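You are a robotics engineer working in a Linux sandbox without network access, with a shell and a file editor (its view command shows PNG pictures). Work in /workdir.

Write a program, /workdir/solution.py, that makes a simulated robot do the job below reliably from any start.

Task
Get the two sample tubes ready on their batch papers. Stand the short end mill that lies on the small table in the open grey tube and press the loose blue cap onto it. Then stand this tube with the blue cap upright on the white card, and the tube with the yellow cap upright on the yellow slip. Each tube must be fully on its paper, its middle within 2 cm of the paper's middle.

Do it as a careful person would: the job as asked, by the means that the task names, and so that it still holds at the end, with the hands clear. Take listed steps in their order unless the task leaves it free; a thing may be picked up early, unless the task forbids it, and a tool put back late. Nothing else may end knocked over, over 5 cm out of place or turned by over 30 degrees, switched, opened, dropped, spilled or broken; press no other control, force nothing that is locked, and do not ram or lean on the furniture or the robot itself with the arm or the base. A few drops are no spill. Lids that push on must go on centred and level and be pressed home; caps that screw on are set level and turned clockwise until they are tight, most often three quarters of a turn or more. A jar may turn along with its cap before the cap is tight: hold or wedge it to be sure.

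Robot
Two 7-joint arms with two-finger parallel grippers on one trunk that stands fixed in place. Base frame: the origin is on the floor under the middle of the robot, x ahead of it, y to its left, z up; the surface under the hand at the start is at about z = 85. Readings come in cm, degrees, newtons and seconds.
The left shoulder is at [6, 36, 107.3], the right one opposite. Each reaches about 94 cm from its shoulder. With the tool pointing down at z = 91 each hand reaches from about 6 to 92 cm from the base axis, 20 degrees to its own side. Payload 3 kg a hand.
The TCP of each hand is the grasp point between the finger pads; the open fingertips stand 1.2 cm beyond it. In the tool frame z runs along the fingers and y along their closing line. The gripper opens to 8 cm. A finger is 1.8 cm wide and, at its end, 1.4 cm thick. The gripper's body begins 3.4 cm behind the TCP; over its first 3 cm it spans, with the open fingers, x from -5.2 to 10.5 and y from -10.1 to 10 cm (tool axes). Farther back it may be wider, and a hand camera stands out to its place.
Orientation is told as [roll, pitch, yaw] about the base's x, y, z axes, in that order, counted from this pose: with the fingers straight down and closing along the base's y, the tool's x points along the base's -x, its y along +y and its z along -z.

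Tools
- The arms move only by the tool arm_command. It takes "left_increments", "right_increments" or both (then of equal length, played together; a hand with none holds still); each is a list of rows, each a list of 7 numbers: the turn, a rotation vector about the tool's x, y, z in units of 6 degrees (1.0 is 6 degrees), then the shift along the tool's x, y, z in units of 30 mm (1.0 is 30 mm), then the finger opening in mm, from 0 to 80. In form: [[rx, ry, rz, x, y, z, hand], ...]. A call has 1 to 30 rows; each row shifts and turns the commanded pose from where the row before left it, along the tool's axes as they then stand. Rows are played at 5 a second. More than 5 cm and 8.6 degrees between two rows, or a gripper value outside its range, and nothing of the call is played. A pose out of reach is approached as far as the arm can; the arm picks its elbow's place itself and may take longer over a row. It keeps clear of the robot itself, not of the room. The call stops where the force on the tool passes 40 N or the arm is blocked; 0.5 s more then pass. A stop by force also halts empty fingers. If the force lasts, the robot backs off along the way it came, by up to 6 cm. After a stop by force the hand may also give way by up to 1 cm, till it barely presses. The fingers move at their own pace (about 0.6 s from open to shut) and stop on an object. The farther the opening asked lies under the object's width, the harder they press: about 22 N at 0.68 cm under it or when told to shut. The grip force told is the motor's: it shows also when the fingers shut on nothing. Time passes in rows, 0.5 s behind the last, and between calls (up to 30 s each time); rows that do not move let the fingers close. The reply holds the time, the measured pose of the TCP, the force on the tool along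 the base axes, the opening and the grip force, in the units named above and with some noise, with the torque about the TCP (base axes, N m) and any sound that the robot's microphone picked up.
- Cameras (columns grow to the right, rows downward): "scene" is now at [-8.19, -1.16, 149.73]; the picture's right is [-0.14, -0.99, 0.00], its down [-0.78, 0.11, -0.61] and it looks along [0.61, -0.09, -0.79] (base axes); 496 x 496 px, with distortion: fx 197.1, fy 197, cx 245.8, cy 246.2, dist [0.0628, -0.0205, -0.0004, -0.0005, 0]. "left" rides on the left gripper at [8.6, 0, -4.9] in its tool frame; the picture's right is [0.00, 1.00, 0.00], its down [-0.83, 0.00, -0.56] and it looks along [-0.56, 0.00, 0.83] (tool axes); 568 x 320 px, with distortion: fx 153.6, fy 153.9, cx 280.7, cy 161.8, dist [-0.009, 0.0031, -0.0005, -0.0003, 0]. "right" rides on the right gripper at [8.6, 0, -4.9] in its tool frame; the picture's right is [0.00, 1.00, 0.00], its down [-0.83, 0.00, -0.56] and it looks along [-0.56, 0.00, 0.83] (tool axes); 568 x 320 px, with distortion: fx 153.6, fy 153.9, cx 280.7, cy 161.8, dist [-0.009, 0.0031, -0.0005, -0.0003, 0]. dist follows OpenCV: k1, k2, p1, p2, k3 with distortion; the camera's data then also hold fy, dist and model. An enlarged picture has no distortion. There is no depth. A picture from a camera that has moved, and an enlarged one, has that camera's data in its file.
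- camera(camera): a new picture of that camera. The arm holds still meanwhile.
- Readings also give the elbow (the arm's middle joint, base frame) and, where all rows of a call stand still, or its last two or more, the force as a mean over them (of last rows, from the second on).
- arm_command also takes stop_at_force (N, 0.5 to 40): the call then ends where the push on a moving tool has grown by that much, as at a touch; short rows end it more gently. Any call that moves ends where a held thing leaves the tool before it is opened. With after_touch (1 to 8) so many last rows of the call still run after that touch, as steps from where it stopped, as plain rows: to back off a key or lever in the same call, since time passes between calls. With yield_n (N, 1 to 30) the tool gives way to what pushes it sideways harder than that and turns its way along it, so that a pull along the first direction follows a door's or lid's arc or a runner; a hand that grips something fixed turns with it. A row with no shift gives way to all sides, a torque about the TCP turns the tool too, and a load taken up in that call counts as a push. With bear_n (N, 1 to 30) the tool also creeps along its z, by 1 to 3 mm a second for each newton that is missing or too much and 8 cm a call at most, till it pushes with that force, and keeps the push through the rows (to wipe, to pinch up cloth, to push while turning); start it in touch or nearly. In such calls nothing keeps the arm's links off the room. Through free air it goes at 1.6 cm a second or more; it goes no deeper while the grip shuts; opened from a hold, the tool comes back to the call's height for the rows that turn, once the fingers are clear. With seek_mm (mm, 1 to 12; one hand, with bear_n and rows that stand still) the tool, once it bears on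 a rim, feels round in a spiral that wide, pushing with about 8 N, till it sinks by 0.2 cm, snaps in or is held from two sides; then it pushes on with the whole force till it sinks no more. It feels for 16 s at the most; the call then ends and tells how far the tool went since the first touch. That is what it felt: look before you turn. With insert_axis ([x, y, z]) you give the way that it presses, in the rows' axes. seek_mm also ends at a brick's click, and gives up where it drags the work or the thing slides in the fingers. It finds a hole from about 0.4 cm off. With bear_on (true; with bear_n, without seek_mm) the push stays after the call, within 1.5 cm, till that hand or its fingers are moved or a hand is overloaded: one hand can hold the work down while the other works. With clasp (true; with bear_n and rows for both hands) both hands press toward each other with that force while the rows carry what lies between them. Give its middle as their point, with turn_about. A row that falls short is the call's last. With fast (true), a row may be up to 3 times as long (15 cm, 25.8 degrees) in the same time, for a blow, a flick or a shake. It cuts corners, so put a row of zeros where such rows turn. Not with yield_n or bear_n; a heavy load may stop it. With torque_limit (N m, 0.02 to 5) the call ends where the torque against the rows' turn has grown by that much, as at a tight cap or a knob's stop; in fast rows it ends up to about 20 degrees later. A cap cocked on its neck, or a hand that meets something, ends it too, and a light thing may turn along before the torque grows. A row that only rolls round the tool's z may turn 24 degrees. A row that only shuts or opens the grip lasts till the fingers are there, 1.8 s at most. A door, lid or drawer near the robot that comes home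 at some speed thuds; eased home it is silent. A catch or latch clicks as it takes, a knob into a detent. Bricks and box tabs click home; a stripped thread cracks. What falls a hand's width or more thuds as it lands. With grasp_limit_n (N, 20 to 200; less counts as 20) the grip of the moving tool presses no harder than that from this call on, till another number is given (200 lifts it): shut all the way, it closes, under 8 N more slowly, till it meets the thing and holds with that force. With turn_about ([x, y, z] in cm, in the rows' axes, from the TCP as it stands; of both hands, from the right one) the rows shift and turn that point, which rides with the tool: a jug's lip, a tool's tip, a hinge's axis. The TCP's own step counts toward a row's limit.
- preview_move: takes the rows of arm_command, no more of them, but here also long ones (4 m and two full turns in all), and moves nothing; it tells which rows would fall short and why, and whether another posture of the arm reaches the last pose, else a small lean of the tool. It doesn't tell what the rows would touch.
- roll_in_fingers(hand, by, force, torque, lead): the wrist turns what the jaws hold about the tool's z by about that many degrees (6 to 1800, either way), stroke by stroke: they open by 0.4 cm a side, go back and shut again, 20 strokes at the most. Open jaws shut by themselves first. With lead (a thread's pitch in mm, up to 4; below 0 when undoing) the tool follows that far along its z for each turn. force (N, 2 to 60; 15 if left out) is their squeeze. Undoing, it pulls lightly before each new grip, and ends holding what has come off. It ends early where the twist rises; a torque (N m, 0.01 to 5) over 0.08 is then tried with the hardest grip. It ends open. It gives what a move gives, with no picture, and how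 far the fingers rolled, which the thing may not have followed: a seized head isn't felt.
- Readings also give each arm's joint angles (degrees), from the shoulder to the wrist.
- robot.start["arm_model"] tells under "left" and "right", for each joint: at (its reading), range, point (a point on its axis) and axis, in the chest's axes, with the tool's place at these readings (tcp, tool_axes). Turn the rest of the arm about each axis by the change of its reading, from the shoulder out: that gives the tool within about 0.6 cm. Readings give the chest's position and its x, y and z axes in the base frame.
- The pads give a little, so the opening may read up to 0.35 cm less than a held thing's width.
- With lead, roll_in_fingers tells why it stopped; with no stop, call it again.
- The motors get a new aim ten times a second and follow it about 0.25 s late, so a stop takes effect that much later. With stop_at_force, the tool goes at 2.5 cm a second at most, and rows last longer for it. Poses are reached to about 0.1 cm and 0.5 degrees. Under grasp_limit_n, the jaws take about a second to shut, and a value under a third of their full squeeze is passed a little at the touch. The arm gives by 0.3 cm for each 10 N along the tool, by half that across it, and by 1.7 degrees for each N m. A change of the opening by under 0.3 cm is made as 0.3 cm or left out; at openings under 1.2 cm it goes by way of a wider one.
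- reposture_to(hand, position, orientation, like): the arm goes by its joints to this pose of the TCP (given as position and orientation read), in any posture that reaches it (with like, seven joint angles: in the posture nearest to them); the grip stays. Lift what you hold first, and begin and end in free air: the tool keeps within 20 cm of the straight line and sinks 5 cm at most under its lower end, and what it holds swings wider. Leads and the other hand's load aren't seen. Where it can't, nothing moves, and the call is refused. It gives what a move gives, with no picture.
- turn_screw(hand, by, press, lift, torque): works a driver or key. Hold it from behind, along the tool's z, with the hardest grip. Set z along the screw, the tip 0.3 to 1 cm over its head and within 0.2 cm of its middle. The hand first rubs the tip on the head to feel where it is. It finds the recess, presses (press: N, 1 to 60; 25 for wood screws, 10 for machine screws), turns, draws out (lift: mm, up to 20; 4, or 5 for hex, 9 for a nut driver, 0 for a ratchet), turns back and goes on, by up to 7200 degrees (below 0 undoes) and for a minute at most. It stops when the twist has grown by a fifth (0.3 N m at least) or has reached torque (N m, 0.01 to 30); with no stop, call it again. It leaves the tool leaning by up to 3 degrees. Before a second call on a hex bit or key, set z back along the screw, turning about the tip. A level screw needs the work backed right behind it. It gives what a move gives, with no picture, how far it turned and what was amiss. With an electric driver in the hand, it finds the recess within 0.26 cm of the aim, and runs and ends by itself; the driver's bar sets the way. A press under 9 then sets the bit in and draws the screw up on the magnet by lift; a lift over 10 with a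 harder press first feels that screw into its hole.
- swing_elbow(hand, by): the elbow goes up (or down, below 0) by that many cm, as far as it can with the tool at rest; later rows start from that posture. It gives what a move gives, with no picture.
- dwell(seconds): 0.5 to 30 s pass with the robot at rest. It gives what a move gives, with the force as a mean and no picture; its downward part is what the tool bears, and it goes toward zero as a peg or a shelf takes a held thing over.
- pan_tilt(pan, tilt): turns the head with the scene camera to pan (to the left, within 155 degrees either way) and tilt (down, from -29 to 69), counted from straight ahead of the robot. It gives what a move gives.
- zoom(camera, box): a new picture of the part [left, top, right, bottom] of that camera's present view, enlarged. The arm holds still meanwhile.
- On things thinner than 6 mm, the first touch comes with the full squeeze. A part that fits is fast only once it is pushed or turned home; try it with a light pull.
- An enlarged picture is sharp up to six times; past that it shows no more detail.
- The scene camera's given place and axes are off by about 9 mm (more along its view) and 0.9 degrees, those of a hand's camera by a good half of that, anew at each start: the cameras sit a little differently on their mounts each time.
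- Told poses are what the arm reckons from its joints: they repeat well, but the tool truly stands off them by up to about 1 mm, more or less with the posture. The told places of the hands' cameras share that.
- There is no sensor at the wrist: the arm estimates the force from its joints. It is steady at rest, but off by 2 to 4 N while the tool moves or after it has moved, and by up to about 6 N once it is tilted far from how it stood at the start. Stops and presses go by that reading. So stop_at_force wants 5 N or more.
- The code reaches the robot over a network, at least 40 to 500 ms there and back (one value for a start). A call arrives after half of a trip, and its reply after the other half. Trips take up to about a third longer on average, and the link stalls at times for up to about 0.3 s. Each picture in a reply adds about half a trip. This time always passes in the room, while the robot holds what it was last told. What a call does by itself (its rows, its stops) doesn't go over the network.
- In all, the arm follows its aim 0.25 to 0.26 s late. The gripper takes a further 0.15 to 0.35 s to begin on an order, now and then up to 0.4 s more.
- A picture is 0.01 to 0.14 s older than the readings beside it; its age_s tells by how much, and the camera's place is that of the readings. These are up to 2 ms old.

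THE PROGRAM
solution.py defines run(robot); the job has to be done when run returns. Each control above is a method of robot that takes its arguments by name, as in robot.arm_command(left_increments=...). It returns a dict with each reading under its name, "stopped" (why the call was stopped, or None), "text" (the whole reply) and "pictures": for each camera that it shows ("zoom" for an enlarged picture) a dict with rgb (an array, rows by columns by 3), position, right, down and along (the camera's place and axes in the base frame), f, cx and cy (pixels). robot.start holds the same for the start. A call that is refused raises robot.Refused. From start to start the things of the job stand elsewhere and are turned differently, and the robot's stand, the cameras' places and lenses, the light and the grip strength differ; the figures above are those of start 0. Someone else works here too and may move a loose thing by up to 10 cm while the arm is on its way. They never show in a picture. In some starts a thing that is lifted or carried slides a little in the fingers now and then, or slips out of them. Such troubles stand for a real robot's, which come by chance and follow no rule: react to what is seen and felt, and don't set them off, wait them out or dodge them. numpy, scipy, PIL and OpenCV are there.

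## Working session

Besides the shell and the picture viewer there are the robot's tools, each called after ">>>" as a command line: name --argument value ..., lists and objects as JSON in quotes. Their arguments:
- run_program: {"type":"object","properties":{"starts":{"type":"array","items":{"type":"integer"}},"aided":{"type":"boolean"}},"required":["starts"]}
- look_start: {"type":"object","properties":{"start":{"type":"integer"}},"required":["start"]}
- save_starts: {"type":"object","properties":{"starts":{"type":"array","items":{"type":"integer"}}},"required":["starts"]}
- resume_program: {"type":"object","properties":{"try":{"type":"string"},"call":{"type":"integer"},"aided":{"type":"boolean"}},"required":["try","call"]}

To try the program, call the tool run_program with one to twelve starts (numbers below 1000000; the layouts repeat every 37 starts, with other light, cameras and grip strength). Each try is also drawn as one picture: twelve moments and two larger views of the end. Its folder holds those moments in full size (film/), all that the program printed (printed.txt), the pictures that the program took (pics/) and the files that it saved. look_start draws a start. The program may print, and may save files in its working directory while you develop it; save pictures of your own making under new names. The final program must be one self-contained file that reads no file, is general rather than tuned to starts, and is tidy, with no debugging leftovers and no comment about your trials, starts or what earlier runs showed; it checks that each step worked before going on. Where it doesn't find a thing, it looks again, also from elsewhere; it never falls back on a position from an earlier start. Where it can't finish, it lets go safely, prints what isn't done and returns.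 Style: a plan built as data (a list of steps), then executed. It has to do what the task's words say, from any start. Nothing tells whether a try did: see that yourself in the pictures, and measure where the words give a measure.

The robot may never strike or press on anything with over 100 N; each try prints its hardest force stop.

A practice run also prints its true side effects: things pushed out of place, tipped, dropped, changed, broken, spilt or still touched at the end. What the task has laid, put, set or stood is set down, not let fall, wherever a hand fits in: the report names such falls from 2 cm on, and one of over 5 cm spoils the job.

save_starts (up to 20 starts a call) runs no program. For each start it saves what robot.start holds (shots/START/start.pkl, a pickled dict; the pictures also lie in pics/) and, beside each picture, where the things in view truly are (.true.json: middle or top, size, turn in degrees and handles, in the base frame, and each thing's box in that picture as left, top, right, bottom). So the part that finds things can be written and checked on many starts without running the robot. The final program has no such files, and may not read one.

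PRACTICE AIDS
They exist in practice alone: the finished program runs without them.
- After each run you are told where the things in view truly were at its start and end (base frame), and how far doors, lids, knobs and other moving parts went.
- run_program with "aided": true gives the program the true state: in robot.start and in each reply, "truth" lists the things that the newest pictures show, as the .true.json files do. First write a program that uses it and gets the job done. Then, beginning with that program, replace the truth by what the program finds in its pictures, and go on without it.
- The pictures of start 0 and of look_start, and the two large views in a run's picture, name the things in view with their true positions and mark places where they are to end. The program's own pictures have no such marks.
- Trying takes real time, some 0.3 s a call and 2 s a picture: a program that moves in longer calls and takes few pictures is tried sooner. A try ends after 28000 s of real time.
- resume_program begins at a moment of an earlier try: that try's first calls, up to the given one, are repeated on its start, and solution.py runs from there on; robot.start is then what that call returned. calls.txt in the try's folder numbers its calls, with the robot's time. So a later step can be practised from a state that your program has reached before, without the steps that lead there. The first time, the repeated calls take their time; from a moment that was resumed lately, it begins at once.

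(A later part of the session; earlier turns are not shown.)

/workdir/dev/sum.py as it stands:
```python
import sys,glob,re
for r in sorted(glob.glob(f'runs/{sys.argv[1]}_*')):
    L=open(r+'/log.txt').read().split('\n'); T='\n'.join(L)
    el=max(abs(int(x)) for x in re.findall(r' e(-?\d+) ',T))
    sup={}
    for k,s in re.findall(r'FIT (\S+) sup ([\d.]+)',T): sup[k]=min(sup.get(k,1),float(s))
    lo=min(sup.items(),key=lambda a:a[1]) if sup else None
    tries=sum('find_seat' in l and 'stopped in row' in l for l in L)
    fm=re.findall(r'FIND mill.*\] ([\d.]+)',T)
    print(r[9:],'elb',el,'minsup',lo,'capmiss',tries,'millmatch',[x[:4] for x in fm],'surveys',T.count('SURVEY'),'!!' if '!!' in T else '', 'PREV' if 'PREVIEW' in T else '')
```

>>> run_program --starts '[3,5,6,7,9,11,16,18,37,45]' --aided true

```text
start 3: the program ran to its end; ended at 343 s after 245 calls; force stops 0; side effects: none; picture: runs/016_start3/film.png
truly, at the start (base frame, cm): short sample mill middle [53.5, -7.0, 85.5], turned -90.0 degrees; tube top [62.2, 15.3, 85.4], turned -100.0 degrees; short tool tube middle [62.2, 15.3, 89.7], turned -100.0 degrees; batch card middle [42.0, 24.0, 85.0], turned -90.0 degrees; short tool tube middle [72.2, -17.8, 89.7], turned -88.0 degrees; spent batch slip middle [44.0, -20.0, 85.0], its own corners [[40.2, -13.7, 85.0], [40.2, -26.4, 85.0], [47.8, -26.4, 85.0], [47.8, -13.7, 85.0]], 100% lying open; tube cap middle [72.2, -17.8, 94.0], turned -88.0 degrees; rubber stamp middle [60.0, 27.0, 88.9], turned -90.0 degrees; tube cap middle [56.0, 14.0, 85.7], turned -90.0 degrees; emergency stop middle [45.3, 62.0, 113.0], slid to -0.0 (shut 0.0, open 0.8); ink pad middle [77.0, 22.0, 85.8], turned -90.0 degrees; sample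 cup middle [80.0, 0.0, 88.0], turned -90.0 degrees; park key middle [47.7, 66.0, 105.0], slid to -0.0 (shut 0.0, open 0.4); clamp switch middle [47.4, 66.5, 95.0], turned to 0.0 degrees (shut 0.0, open 60.0); reference key middle [47.7, 72.5, 105.0], slid to -0.0 (shut 0.0, open 0.4); bottle cap middle [74.0, 68.0, 98.0], turned -90.0 degrees
truly, at the end (base frame, cm): short sample mill middle [41.9, 23.9, 89.9], turned 162.0 degrees; tube top [42.0, 24.0, 85.4], turned -100.0 degrees; short tool tube middle [42.0, 24.0, 89.7], turned -100.0 degrees; batch card middle [42.0, 24.0, 85.0], turned -90.0 degrees; short tool tube middle [43.7, -20.3, 89.7], turned -87.0 degrees; spent batch slip middle [44.0, -20.0, 85.0], its own corners [[40.2, -13.7, 85.0], [40.2, -26.4, 85.0], [47.8, -26.4, 85.0], [47.8, -13.7, 85.0]], 100% lying open; tube cap middle [42.0, 24.0, 94.1], turned 149.0 degrees; tube cap middle [43.7, -20.3, 94.0], turned -87.0 degrees; rubber stamp middle [60.0, 27.0, 88.9], turned -90.0 degrees; emergency stop middle [45.3, 62.0, 113.0], slid to -0.0 (shut 0.0, open 0.8); ink pad middle [77.0, 22.0, 85.8], turned -90.0 degrees; park key middle [47.7, 66.0, 105.0], slid to -0.0 (shut 0.0, open 0.4)
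truly, parts that move: emergency stop slides from 0 (shut) to 8 (open) mm: -0 at the start, -0 to -0 on the way, -0 at the end; park key slides from 0 (shut) to 4 (open) mm: -0 at the start, -0 to -0 on the way, -0 at the end; clamp switch turns from 0 (shut) to 60 (open) degrees: 0 at the start, 0 to 0 on the way, 0 at the end; reference key slides from 0 (shut) to 4 (open) mm: -0 at the start, -0 to -0 on the way, -0 at the end
all steps done

start 5: the program ran to its end; ended at 313 s after 203 calls; force stops 0; side effects: none; picture: runs/016_start5/film.png
truly, at the start (base frame, cm): short sample mill middle [66.4, 7.0, 85.5], turned 90.0 degrees; tube top [53.2, 8.9, 85.4], turned 174.0 degrees; short tool tube middle [53.2, 8.9, 89.7], turned 174.0 degrees; batch card middle [78.0, -24.0, 85.0], turned 90.0 degrees; short tool tube middle [58.0, 2.6, 89.7], turned -75.0 degrees; spent batch slip middle [76.0, 20.0, 85.0], its own corners [[79.8, 13.7, 85.0], [79.8, 26.4, 85.0], [72.2, 26.4, 85.0], [72.2, 13.7, 85.0]], 100% lying open; tube cap middle [58.0, 2.6, 94.0], turned -75.0 degrees; ink pad middle [43.0, -22.0, 85.8], turned 90.0 degrees; sample cup middle [40.0, 0.0, 88.0], turned 90.0 degrees; rubber stamp middle [60.0, -27.0, 88.9], turned 90.0 degrees; tube cap middle [64.0, -14.0, 85.7], turned 90.0 degrees
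truly, at the end (base frame, cm): short sample mill middle [77.9, -23.9, 89.9], turned -3.0 degrees; tube top [77.9, -23.9, 85.4], turned 174.0 degrees; short tool tube middle [77.9, -23.9, 89.7], turned 174.0 degrees; batch card middle [78.0, -24.0, 85.0], turned 90.0 degrees; short tool tube middle [76.2, 20.1, 89.7], turned -76.0 degrees; spent batch slip middle [76.0, 20.0, 85.0], its own corners [[79.8, 13.7, 85.0], [79.8, 26.4, 85.0], [72.2, 26.4, 85.0], [72.2, 13.7, 85.0]], 100% lying open; rubber stamp middle [60.0, -27.0, 88.9], turned 90.0 degrees; tube cap middle [76.2, 20.1, 94.0], turned -76.0 degrees; tube cap middle [77.9, -23.9, 94.1], turned 165.0 degrees; ink pad middle [43.0, -22.0, 85.8], turned 90.0 degrees; sample cup middle [40.0, 0.0, 88.0], turned 90.0 degrees
all steps done

start 6: the program ran to its end; ended at 251 s after 193 calls; force stops 0; side effects: none; picture: runs/016_start6/film.png
truly, at the start (base frame, cm): short sample mill middle [66.5, 2.0, 85.5], turned 90.0 degrees; tube top [51.5, -12.9, 85.4], turned -173.0 degrees; short tool tube middle [51.5, -12.9, 89.7], turned -173.0 degrees; batch card middle [78.0, -29.0, 85.0], turned 90.0 degrees; short tool tube middle [61.5, 24.0, 89.7], turned 169.0 degrees; spent batch slip middle [76.0, 15.0, 85.0], its own corners [[79.8, 8.7, 85.0], [79.8, 21.3, 85.0], [72.2, 21.3, 85.0], [72.2, 8.6, 85.0]], 100% lying open; tube cap middle [61.5, 24.0, 94.0], turned 169.0 degrees; rubber stamp middle [60.0, -32.0, 88.9], turned 90.0 degrees; ink pad middle [43.0, -27.0, 85.8], turned 90.0 degrees; tube cap middle [64.0, -19.0, 85.7], turned 90.0 degrees; sample cup middle [40.0, -5.0, 88.0], turned 90.0 degrees
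truly, at the end (base frame, cm): short sample mill middle [77.8, -29.1, 89.9], turned 154.0 degrees; tube top [78.0, -29.0, 85.4], turned -173.0 degrees; short tool tube middle [78.0, -29.0, 89.7], turned -173.0 degrees; batch card middle [78.0, -29.0, 85.0], turned 90.0 degrees; short tool tube middle [75.9, 15.1, 89.7], turned 168.0 degrees; spent batch slip middle [76.0, 15.0, 85.0], its own corners [[79.8, 8.7, 85.0], [79.8, 21.3, 85.0], [72.2, 21.4, 85.0], [72.2, 8.7, 85.0]], 100% lying open; rubber stamp middle [60.0, -32.0, 88.9], turned 90.0 degrees; tube cap middle [75.9, 15.1, 94.0], turned 168.0 degrees; tube cap middle [78.0, -29.0, 94.1], turned 120.0 degrees; ink pad middle [43.0, -27.0, 85.8], turned 90.0 degrees; sample cup middle [40.0, -5.0, 88.0], turned 90.0 degrees
all steps done

start 7: the program ran to its end; ended at 292 s after 233 calls; force stops 0; side effects: none; picture: runs/016_start7/film.png
truly, at the start (base frame, cm): short sample mill middle [66.4, 7.0, 85.5], turned 90.0 degrees; tube top [71.7, 3.3, 85.4], turned -130.0 degrees; short tool tube middle [71.7, 3.3, 89.7], turned -130.0 degrees; batch card middle [78.0, -24.0, 85.0], turned 90.0 degrees; short tool tube middle [75.8, 32.8, 89.7], turned -161.0 degrees; spent batch slip middle [76.0, 20.0, 85.0], its own corners [[79.8, 13.7, 85.0], [79.8, 26.4, 85.0], [72.2, 26.4, 85.0], [72.2, 13.7, 85.0]], 100% lying open; tube cap middle [75.8, 32.8, 94.0], turned -161.0 degrees; rubber stamp middle [60.0, -27.0, 88.9], turned 90.0 degrees; tube cap middle [64.0, -14.0, 85.7], turned 90.0 degrees; ink pad middle [43.0, -22.0, 85.8], turned 90.0 degrees; sample cup middle [40.0, 0.0, 88.0], turned 90.0 degrees
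truly, at the end (base frame, cm): short sample mill middle [78.0, -23.7, 89.9], turned 14.0 degrees; tube top [78.0, -23.9, 85.4], turned -131.0 degrees; short tool tube middle [78.0, -23.9, 89.7], turned -131.0 degrees; batch card middle [78.0, -24.0, 85.0], turned 90.0 degrees; short tool tube middle [76.3, 19.9, 89.7], turned -162.0 degrees; spent batch slip middle [76.0, 20.0, 85.0], its own corners [[79.8, 13.7, 85.0], [79.8, 26.4, 85.0], [72.2, 26.4, 85.0], [72.2, 13.7, 85.0]], 100% lying open; rubber stamp middle [60.0, -27.0, 88.9], turned 90.0 degrees; tube cap middle [76.3, 19.9, 94.0], turned -162.0 degrees; tube cap middle [78.0, -23.9, 94.1], turned 119.0 degrees; ink pad middle [43.0, -22.0, 85.8], turned 90.0 degrees; sample cup middle [40.0, 0.0, 88.0], turned 90.0 degrees
all steps done

start 9: the program ran to its end; ended at 345 s after 243 calls; force stops 0; side effects: none; picture: runs/016_start9/film.png
truly, at the start (base frame, cm): short sample mill middle [53.5, -7.0, 85.5], turned -90.0 degrees; tube top [44.9, -4.3, 85.4], turned 84.0 degrees; short tool tube middle [44.9, -4.3, 89.7], turned 84.0 degrees; batch card middle [42.0, 24.0, 85.0], turned -90.0 degrees; short tool tube middle [69.2, -1.7, 89.7], turned 20.0 degrees; spent batch slip middle [44.0, -20.0, 85.0], its own corners [[40.2, -13.7, 85.0], [40.2, -26.4, 85.0], [47.8, -26.4, 85.0], [47.8, -13.7, 85.0]], 100% lying open; rubber stamp middle [60.0, 27.0, 88.9], turned -90.0 degrees; tube cap middle [69.2, -1.7, 94.0], turned 20.0 degrees; tube cap middle [56.0, 14.0, 85.7], turned -90.0 degrees; ink pad middle [77.0, 22.0, 85.8], turned -90.0 degrees; sample cup middle [80.0, 0.0, 88.0], turned -90.0 degrees
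truly, at the end (base frame, cm): short sample mill middle [42.1, 24.0, 89.9], turned 164.0 degrees; tube top [42.0, 24.0, 85.4], turned 84.0 degrees; short tool tube middle [42.0, 24.0, 89.7], turned 84.0 degrees; batch card middle [42.0, 24.0, 85.0], turned -90.0 degrees; short tool tube middle [44.0, -20.1, 89.7], turned 20.0 degrees; spent batch slip middle [44.0, -20.0, 85.0], its own corners [[40.2, -13.7, 85.0], [40.2, -26.4, 85.0], [47.8, -26.4, 85.0], [47.8, -13.7, 85.0]], 100% lying open; tube cap middle [44.0, -20.1, 94.0], turned 20.0 degrees; tube cap middle [42.0, 24.0, 94.1], turned 150.0 degrees; rubber stamp middle [60.0, 27.0, 88.9], turned -90.0 degrees; emergency stop middle [45.3, 62.0, 113.0], slid to -0.0 (shut 0.0, open 0.8); ink pad middle [77.0, 22.0, 85.8], turned -90.0 degrees; park key middle [47.7, 66.0, 105.0], slid to -0.0 (shut 0.0, open 0.4)
truly, parts that move: clamp switch turns from 0 (shut) to 60 (open) degrees: 0 at the start, 0 to 0 on the way, 0 at the end; emergency stop slides from 0 (shut) to 8 (open) mm: -0 at the start, -0 to -0 on the way, -0 at the end; park key slides from 0 (shut) to 4 (open) mm: -0 at the start, -0 to -0 on the way, -0 at the end
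all steps done

start 11: the program ran to its end; ended at 303 s after 246 calls; force stops 0; side effects: none; picture: runs/016_start11/film.png
truly, at the start (base frame, cm): short sample mill middle [61.5, 7.0, 85.5], turned 90.0 degrees; tube top [81.2, -13.1, 85.4], turned 38.0 degrees; short tool tube middle [81.2, -13.1, 89.7], turned 38.0 degrees; batch card middle [73.0, -24.0, 85.0], turned 90.0 degrees; short tool tube middle [41.1, 11.0, 89.7], turned -177.0 degrees; spent batch slip middle [71.0, 20.0, 85.0], its own corners [[74.8, 13.7, 85.0], [74.8, 26.3, 85.0], [67.2, 26.3, 85.0], [67.2, 13.6, 85.0]], 100% lying open; tube cap middle [41.1, 11.0, 94.0], turned -177.0 degrees; rubber stamp middle [55.0, -27.0, 88.9], turned 90.0 degrees; tube cap middle [59.0, -14.0, 85.7], turned 90.0 degrees; emergency stop middle [69.7, -62.0, 113.0], slid to -0.0 (shut 0.0, open 0.8); ink pad middle [38.0, -22.0, 85.8], turned 90.0 degrees; sample cup middle [35.0, 0.0, 88.0], turned 90.0 degrees
truly, at the end (base frame, cm): short sample mill middle [73.0, -24.0, 89.9], turned -13.0 degrees; tube top [73.0, -23.9, 85.4], turned 37.0 degrees; short tool tube middle [73.0, -23.9, 89.7], turned 37.0 degrees; batch card middle [73.0, -24.0, 85.0], turned 90.0 degrees; short tool tube middle [71.1, 20.0, 89.7], turned -177.0 degrees; spent batch slip middle [71.0, 20.0, 85.0], its own corners [[74.8, 13.6, 85.0], [74.8, 26.3, 85.0], [67.2, 26.3, 85.0], [67.2, 13.6, 85.0]], 100% lying open; tube cap middle [71.1, 20.0, 94.0], turned -177.0 degrees; tube cap middle [73.0, -23.9, 94.1], turned 30.0 degrees; rubber stamp middle [55.0, -27.0, 88.9], turned 90.0 degrees; ink pad middle [38.0, -22.0, 85.8], turned 90.0 degrees
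truly, parts that move: emergency stop slides from 0 (shut) to 8 (open) mm: -0 at the start, -0 to -0 on the way, -0 at the end
all steps done

start 16: the program ran to its end; ended at 376 s after 289 calls; force stops 0; side effects: none; picture: runs/016_start16/film.png
truly, at the start (base frame, cm): short sample mill middle [53.5, -7.0, 85.5], turned -90.0 degrees; tube top [55.9, -14.0, 85.4], turned 168.0 degrees; short tool tube middle [55.9, -14.0, 89.7], turned 168.0 degrees; batch card middle [42.0, 24.0, 85.0], turned -90.0 degrees; short tool tube middle [67.0, -10.2, 89.7], turned -88.0 degrees; spent batch slip middle [44.0, -20.0, 85.0], its own corners [[40.2, -13.7, 85.0], [40.2, -26.3, 85.0], [47.8, -26.3, 85.0], [47.8, -13.6, 85.0]], 100% lying open; tube cap middle [56.0, 14.0, 85.7], turned -90.0 degrees; rubber stamp middle [60.0, 27.0, 88.9], turned -90.0 degrees; ink pad middle [77.0, 22.0, 85.8], turned -90.0 degrees; tube cap middle [67.0, -10.2, 94.0], turned -88.0 degrees; sample cup middle [80.0, 0.0, 88.0], turned -90.0 degrees
truly, at the end (base frame, cm): short sample mill middle [41.9, 24.0, 89.9], turned -178.0 degrees; tube top [41.9, 24.0, 85.4], turned 168.0 degrees; short tool tube middle [41.9, 24.0, 89.7], turned 168.0 degrees; batch card middle [42.0, 24.0, 85.0], turned -90.0 degrees; short tool tube middle [44.0, -20.0, 89.7], turned -89.0 degrees; spent batch slip middle [44.0, -20.0, 85.0], its own corners [[40.2, -13.7, 85.0], [40.2, -26.3, 85.0], [47.8, -26.4, 85.0], [47.8, -13.7, 85.0]], 100% lying open; tube cap middle [44.0, -20.0, 94.0], turned -89.0 degrees; tube cap middle [41.9, 24.0, 94.1], turned -120.0 degrees; rubber stamp middle [60.0, 27.0, 88.9], turned -90.0 degrees; emergency stop middle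 [45.3, 62.0, 113.0], slid to -0.0 (shut 0.0, open 0.8); ink pad middle [77.0, 22.0, 85.8], turned -90.0 degrees; park key middle [47.6, 66.0, 105.0], slid to -0.0 (shut 0.0, open 0.4)
truly, parts that move: emergency stop slides from 0 (shut) to 8 (open) mm: -0 at the start, -0 to -0 on the way, -0 at the end; park key slides from 0 (shut) to 4 (open) mm: -0 at the start, -0 to -0 on the way, -0 at the end; clamp switch turns from 0 (shut) to 60 (open) degrees: 0 at the start, 0 to 0 on the way, 0 at the end
setback: the tube did not meet the table
all steps done

start 18: the program ran to its end; ended at 281 s after 200 calls; force stops 0; side effects: none; picture: runs/016_start18/film.png
truly, at the start (base frame, cm): short sample mill middle [56.4, 7.0, 85.5], turned 90.0 degrees; tube top [75.2, -15.1, 85.4], turned -35.0 degrees; short tool tube middle [75.2, -15.1, 89.7], turned -35.0 degrees; batch card middle [68.0, -24.0, 85.0], turned 90.0 degrees; short tool tube middle [25.8, 15.1, 89.7], turned -174.0 degrees; spent batch slip middle [66.0, 20.0, 85.0], its own corners [[69.8, 13.7, 85.0], [69.8, 26.4, 85.0], [62.2, 26.4, 85.0], [62.2, 13.7, 85.0]], 100% lying open; rubber stamp middle [50.0, -27.0, 88.9], turned 90.0 degrees; tube cap middle [54.0, -14.0, 85.7], turned 90.0 degrees; tube cap middle [25.8, 15.1, 94.0], turned -174.0 degrees; sample cup middle [30.0, 0.0, 88.0], turned 90.0 degrees; ink pad middle [33.0, -22.0, 85.8], turned 90.0 degrees
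truly, at the end (base frame, cm): short sample mill middle [67.9, -24.0, 89.9], turned -177.0 degrees; tube top [68.0, -24.1, 85.4], turned -35.0 degrees; short tool tube middle [68.0, -24.1, 89.7], turned -35.0 degrees; batch card middle [68.0, -24.0, 85.0], turned 90.0 degrees; short tool tube middle [65.9, 20.1, 89.7], turned -174.0 degrees; spent batch slip middle [66.0, 20.0, 85.0], its own corners [[69.9, 13.7, 85.0], [69.8, 26.4, 85.0], [62.2, 26.4, 85.0], [62.3, 13.7, 85.0]], 100% lying open; tube cap middle [65.9, 20.1, 94.0], turned -174.0 degrees; rubber stamp middle [50.0, -27.0, 88.9], turned 90.0 degrees; tube cap middle [68.0, -24.1, 94.1], turned 105.0 degrees; ink pad middle [33.0, -22.0, 85.8], turned 90.0 degrees; sample cup middle [30.0, 0.0, 88.0], turned 90.0 degrees
truly, parts that move: clamp switch turns from 0 (shut) to 60 (open) degrees: 0 at the start, 0 to 0 on the way, 0 at the end
all steps done

start 37: the program ran to its end; ended at 378 s after 307 calls; force stops 0; side effects: none; picture: runs/016_start37/film.png
truly, at the start (base frame, cm): short sample mill middle [56.5, 7.0, 85.5], turned 90.0 degrees; tube top [58.2, 11.5, 85.4], turned 72.0 degrees; short tool tube middle [58.2, 11.5, 89.7], turned 72.0 degrees; batch card middle [68.0, -24.0, 85.0], turned 90.0 degrees; short tool tube middle [39.5, 19.4, 89.7], turned 55.0 degrees; spent batch slip middle [66.0, 20.0, 85.0], its own corners [[69.8, 13.7, 85.0], [69.8, 26.3, 85.0], [62.2, 26.3, 85.0], [62.2, 13.6, 85.0]], 100% lying open; tube cap middle [39.5, 19.4, 94.0], turned 55.0 degrees; rubber stamp middle [50.0, -27.0, 88.9], turned 90.0 degrees; tube cap middle [54.0, -14.0, 85.7], turned 90.0 degrees; ink pad middle [33.0, -22.0, 85.8], turned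 90.0 degrees; sample cup middle [30.0, 0.0, 88.0], turned 90.0 degrees
truly, at the end (base frame, cm): short sample mill middle [67.9, -24.0, 89.9], turned 168.0 degrees; tube top [67.9, -24.1, 85.4], turned 72.0 degrees; short tool tube middle [67.9, -24.1, 89.7], turned 72.0 degrees; batch card middle [68.0, -24.0, 85.0], turned 90.0 degrees; short tool tube middle [66.0, 20.0, 89.7], turned 55.0 degrees; spent batch slip middle [66.0, 20.0, 85.0], its own corners [[69.8, 13.7, 85.0], [69.8, 26.4, 85.0], [62.2, 26.3, 85.0], [62.2, 13.6, 85.0]], 100% lying open; tube cap middle [66.0, 20.0, 94.0], turned 55.0 degrees; rubber stamp middle [50.0, -27.0, 88.9], turned 90.0 degrees; tube cap middle [67.9, -24.1, 94.1], turned 31.0 degrees; ink pad middle [33.0, -22.0, 85.8], turned 90.0 degrees
truly, parts that move: clamp switch turns from 0 (shut) to 60 (open) degrees: 0 at the start, 0 to 0 on the way, 0 at the end
setback: the fingers did not close on the mill
all steps done

start 45: the program ran to its end; ended at 451 s after 366 calls; force stops 0; side effects: none; picture: runs/016_start45/film.png
truly, at the start (base frame, cm): short sample mill middle [56.5, 7.0, 85.5], turned 90.0 degrees; tube top [61.0, -12.9, 85.4], turned -121.0 degrees; short tool tube middle [61.0, -12.9, 89.7], turned -121.0 degrees; batch card middle [68.0, -24.0, 85.0], turned 90.0 degrees; short tool tube middle [43.2, 15.4, 89.7], turned -80.0 degrees; spent batch slip middle [66.0, 20.0, 85.0], its own corners [[69.8, 13.7, 85.0], [69.8, 26.3, 85.0], [62.2, 26.3, 85.0], [62.2, 13.6, 85.0]], 100% lying open; tube cap middle [43.2, 15.4, 94.0], turned -80.0 degrees; rubber stamp middle [50.0, -27.0, 88.9], turned 90.0 degrees; tube cap middle [54.0, -14.0, 85.7],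 turned 90.0 degrees; ink pad middle [33.0, -22.0, 85.8], turned 90.0 degrees
truly, at the end (base frame, cm): short sample mill middle [68.1, -24.0, 89.9], turned -52.0 degrees; tube top [68.1, -24.0, 85.4], turned -121.0 degrees; short tool tube middle [68.1, -24.0, 89.7], turned -121.0 degrees; batch card middle [68.0, -24.0, 85.0], turned 90.0 degrees; short tool tube middle [66.0, 19.9, 89.7], turned -80.0 degrees; spent batch slip middle [66.0, 20.0, 85.0], its own corners [[69.8, 13.6, 85.0], [69.8, 26.3, 85.0], [62.2, 26.3, 85.0], [62.2, 13.6, 85.0]], 100% lying open; tube cap middle [66.0, 19.9, 94.0], turned -80.0 degrees; tube cap middle [68.1, -24.0, 94.1], turned 120.0 degrees; rubber stamp middle [50.0, -27.0, 88.9], turned 90.0 degrees; ink pad middle [33.0, -22.0, 85.8], turned 90.0 degrees
truly, parts that move: clamp switch turns from 0 (shut) to 60 (open) degrees: 0 at the start, 0 to 0 on the way, 0 at the end
setback: the fingers did not close on the mill
all steps done
```

```bash
cd /workdir && ls && ls src dev && wc -l src/*.py && python3 dev/sum.py 016 | head -80
```

```text
dev
pics
runs
shots
solution.py
src
start0
dev:
aided.py
build.py
data.py
hooks.py
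layouts.py
lib0.py
m.png
mont.py
off.py
show.py
sq
sum.py
sup.py
t1.py
t10.py
t11.py
t12.py
t13.py
t14.py
t15.py
t16.py
t17.py
t18.py
t19.py
t2.py
t20.py
t21.py
t22.py
t23.py
t24.py
t25.py
t26.py
t3.py
t4.py
t5.py
t6.py
t7.py
t8.py
t9.py
watch.py

src:
a_base.py
b_arms.py
c_vision.py
c_vision2.py
c_vision3.py
d_plan.py
e_job.py
  134 src/a_base.py
  113 src/b_arms.py
   68 src/c_vision.py
  191 src/c_vision2.py
  177 src/c_vision3.py
  238 src/d_plan.py
  407 src/e_job.py
 1328 total
start11 elb 43 minsup ('examine:tube', 0.62) capmiss 0 millmatch ['0.88'] surveys 6  
start16 elb 41 minsup ('examine:tube', 0.59) capmiss 0 millmatch ['0.87'] surveys 8 !! 
start18 elb 43 minsup ('examine:tube', 0.49) capmiss 0 millmatch ['0.87'] surveys 5  
start3 elb 39 minsup ('examine:tube', 0.58) capmiss 9 millmatch ['0.86'] surveys 6  
start37 elb 44 minsup ('examine:tube', 0.5) capmiss 3 millmatch ['0.84', '0.8'] surveys 8  
start45 elb 47 minsup ('examine:tube', 0.59) capmiss 22 millmatch ['0.87', '0.78'] surveys 8  
start5 elb 43 minsup ('examine:tube', 0.62) capmiss 1 millmatch ['0.87'] surveys 5  
start6 elb 40 minsup ('hold:mill', 0.54) capmiss 0 millmatch ['0.86'] surveys 5  
start7 elb 44 minsup ('examine:mill', 0.63) capmiss 0 millmatch ['0.89'] surveys 6  
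start9 elb 39 minsup ('examine:tube', 0.67) capmiss 8 millmatch ['0.85'] surveys 6  
```

```bash
cd /workdir && cat src/a_base.py src/b_arms.py
```

```text
"""Put the end mill in the grey tube, cap it, and stand both tubes on their batch papers.

Lengths are in cm and angles in degrees, in the base frame. A pose, of a hand or of a
thing, is the array (x, y, z, yaw, pitch). At pitch 0 a hand points down and a thing
stands upright; a lying thing has pitch -90, and its yaw leads from its top to its foot.
"""
from contextlib import suppress
from dataclasses import dataclass
from functools import lru_cache, partial
from itertools import product
from typing import Callable

import cv2
import numpy as np
from scipy import ndimage
from scipy.optimize import least_squares
from scipy.spatial.transform import Rotation

TABLE = 85.0
SIDE = {"left": 1, "right": -1}
OTHER = {"left": "right", "right": "left"}

TABLE_DEPTH, TABLE_WIDTH = 55.0, 70.0
TUBE_RADIUS, TUBE_HEIGHT = 1.4, 9.4
CAP_RADIUS, CAP_HEIGHT, CAP_ROOF = 1.625, 1.4, 0.3
MILL_RADIUS, MILL_LENGTH = 0.5, 8.9
PAPER_LENGTH, PAPER_WIDTH = 12.7, 7.62
RIM = TABLE + TUBE_HEIGHT
CAP_ON_TUBE = TUBE_HEIGHT / 2 + CAP_ROOF - CAP_HEIGHT / 2
FINGERTIP, FINGER_WIDTH = 1.2, 1.8
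CLEAR = RIM + 4.5  # a hand that points down passes over everything at this height
HIGH = RIM + 11.0  # and at this one also on its side, or with a tube
PAPERS, TUBES = ("card", "slip"), ("tube", "yellow")


class Setback(Exception):
    """A move or a check went wrong; the step is taken up again after a new look."""


# ---------------------------------------------------------------- geometry

def pose_of(x, y, z, yaw=0.0, pitch=0.0):
    return np.array([x, y, z, yaw, pitch], float)


def shifted(pose, x=0.0, y=0.0, z=0.0, yaw=0.0, pitch=0.0):
    return pose + pose_of(x, y, z, yaw, pitch)


def at_height(pose, z):
    return shifted(pose, z=z - pose[2])


def axes(pose):
    """The pose's x, y and z axes, as columns."""
    yaw, pitch = np.radians(pose[3:])
    cy, sy, cp, sp = np.cos(yaw), np.sin(yaw), np.cos(pitch), np.sin(pitch)
    return np.array([[-cy * cp, -sy, -cy * sp], [-sy * cp, cy, -sy * sp], [sp, 0.0, -cp]])


def placed(points, pose):
    return points @ axes(pose).T + pose[:3]


def apart(a, b):
    """The level distance between two places."""
    return float(np.hypot(a[0] - b[0], a[1] - b[1]))


def wrapped(angle):
    return (angle + 180.0) % 360.0 - 180.0


def lies(pose):
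    return 60 < abs(pose[4]) < 120


def end_for_end(pose):
    return shifted(pose, yaw=180)


def moved_to(pose, place):
    return pose_of(*place[:2], *pose[2:])


def block(x, y, z, spacing):
    spans = [np.linspace(low, high, int((high - low) / spacing) + 2) for low, high in (x, y, z)]
    return np.stack(np.meshgrid(*spans), -1).reshape(-1, 3)


def inside(places, pose, length, width):
    """How far the places lie within a rectangle on the table; below 0 outside it."""
    local = np.abs((places - pose[:2]) @ axes(pose)[:2, :2])
    return ([length / 2, width / 2] - local).min(axis=-1)


def posts(things, without=()):
    """Whatever rises from the table, as upright cylinders (x, y, radius, top)."""
    found = []
    for name, pose in things.items():
        if name in without or name in ("table", *PAPERS):
            continue
        if name == "pad":
            middles, radius, height = placed(block((-4, 4), (-2.3, 2.3), (0, 0), 4.7), pose), 4.0, 1.6
        elif name in ("cup", "stamp"):
            middles, radius, height = [pose], 3.8, 6.0 if name == "cup" else 7.8
        elif name == "cap":
            middles, radius, height = [pose], 1.8, 2 * (pose[2] - TABLE)
        else:
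            radius = MILL_RADIUS + 0.3 if name == "mill" else CAP_RADIUS
            middles = placed(np.outer(np.linspace(-4, 4, 5) if lies(pose) else [0], [0, 0, 1]), pose)
            height = 2 * radius if lies(pose) else TUBE_HEIGHT + CAP_ROOF
        found += [(x, y, radius, TABLE + height) for x, y, *_ in middles]
    return np.array(found or [(0, 0, 0, 0)], float)


@dataclass
class Hold:
    """How a thing sits in a hand: its middle in the tool frame, and its pitch against the tool."""
    offset: np.ndarray
    pitch: float

    @classmethod
    def between(cls, tool, thing):
        return cls(axes(tool).T @ (thing[:3] - tool[:3]), thing[4] - tool[4])

    def thing(self, tool):
        return pose_of(*placed(self.offset, tool), tool[3], tool[4] + self.pitch)

    def tool(self, thing, yaw):
        turned = pose_of(0, 0, 0, yaw, thing[4] - self.pitch)
        return shifted(turned, *(thing[:3] - axes(turned) @ self.offset))


# ---------------------------------------------------------------- arms

def tool_frame(reply, hand):
    turn = Rotation.from_euler("xyz", reply[f"{hand}_orientation"], degrees=True)
    return np.array(reply[f"{hand}_position"], float), turn.as_matrix() @ np.diag([-1.0, 1.0, -1.0])


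class Arms:
    """Leads the hands through poses and keeps track of where they were sent."""

    def __init__(self, robot):
        self.robot = robot
        self.reply = robot.start
        self.opening = dict.fromkeys(SIDE, 8.0)
        self.pose, self.frame = {}, {}
        for hand in SIDE:
            self._start_from_reading(hand)

    def measured(self, hand):
        position, turn = tool_frame(self.reply, hand)
        middle = -55.0 * SIDE[hand]
        yaw = middle + wrapped(np.degrees(np.arctan2(-turn[0, 1], turn[1, 1])) - middle)
        return pose_of(*position, yaw, np.degrees(np.arctan2(turn[2, 0], -turn[2, 2])))

    def width(self, hand):
        return self.reply[f"{hand}_width"]

    def push(self, hand):
        return self.reply[f"{hand}_contact_force"][2]

    def _start_from_reading(self, hand):
        self.pose[hand], self.frame[hand] = self.measured(hand), tool_frame(self.reply, hand)

    def _rows(self, hand, path, step, turn_step):
        rows, last = [], self.pose[hand]
        position, turn = self.frame[hand]
        for goal in path:
            change = goal - last
            only_rolls = rows and not (change[:3].any() or last[4] or goal[4])
            most_turn = max(turn_step, 21.0) if only_rolls else turn_step
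            count = int(max(np.linalg.norm(change[:3]) / step, np.linalg.norm(change[3:]) / most_turn)) + 1
            for part in np.arange(1, count + 1) / count:
                pose = last + part * change
                spin = np.degrees(Rotation.from_matrix(turn.T @ axes(pose)).as_rotvec())
                shift = turn.T @ (pose[:3] - position)
                rows.append([*(spin / 6).tolist(), *(shift / 3).tolist(), 10 * self.opening[hand]])
                position, turn = pose[:3], axes(pose)
            last = goal
        return rows

    def _play(self, paths, step, size, **limits):
        """Plays the paths together, so many rows a call, and tells whether the hands failed to get to the end."""
        rows = {hand: self._rows(hand, path, step, 7.0) for hand, path in paths.items()}
        count = max(map(len, rows.values())) + 1
        for hand, own in rows.items():
            own += [[0.0] * 6 + [10 * self.opening[hand]]] * (count - len(own))
        for first in range(0, count, size):
            self._keep_elbows_in(paths)
            batch = {f"{hand}_increments": own[first:first + size] for hand, own in rows.items()}
            self.reply = self.robot.arm_command(**batch, **limits)
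            if self.reply["stopped"] or "out of reach" in self.reply["text"]:
                for hand in paths:
                    self._start_from_reading(hand)
                return True
        for hand, path in paths.items():
            self._arrive(hand, path[-1])
        return False

    def _keep_elbows_in(self, hands):
        """An elbow that has drifted outward is raised, which brings it away from the walls."""
        for hand in hands:
            if SIDE[hand] * self.reply[f"{hand}_elbow"][1] > 41 and self.measured(hand)[2] > RIM + 2:
                self.reply = self.robot.swing_elbow(hand=hand, by=20)

    def _arrive(self, hand, pose):
        """Half of what a free hand is off its aim is made good in its next move."""
        position, turn = tool_frame(self.reply, hand) if self.push(hand) < 6 else (pose[:3], axes(pose))
        self.pose[hand] = pose
        self.frame[hand] = (pose[:3] + position) / 2, Rotation.from_matrix([axes(pose), turn]).mean().as_matrix()

    def move(self, hand, *path, step=3.0):
        if self._play({hand: path}, step, int(min(30, 32 / step))):
            raise Setback(self.reply["stopped"] or "a hand fell short of its aim")

    def feel(self, hand, goal, force=7.0, step=0.5):
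        """Goes slowly to the goal and tells whether something was met before it."""
        return self._play({hand: [goal]}, step, 30, stop_at_force=force)

    def grip(self, hand, opening):
        self.opening[hand] = opening
        self.reply = self.robot.arm_command(**{f"{hand}_increments": [[0.0] * 6 + [10 * opening]] * 2})

    def route(self, hand, goal):
        """The path to the goal that passes over everything on the table."""
        here = self.pose[hand]
        if np.allclose(here, goal, atol=0.3):
            return [goal]
        return [at_height(here, max(here[2], CLEAR)), at_height(goal, max(goal[2], CLEAR)), goal]

    def travel(self, goals):
        """Brings the hands as near to their goals as they can come."""
        self._play({hand: self.route(hand, goal) for hand, goal in goals.items()}, 4.0, 5)
        if self.reply["stopped"]:
            raise Setback(self.reply["stopped"])

    def can_follow(self, hand, path):
        rows = self._rows(hand, path, 40.0, 45.0)[:30]
        try:
            return "fall short" not in self.robot.preview_move(**{f"{hand}_increments": rows})["text"]
        except self.robot.Refused:
            return False
```

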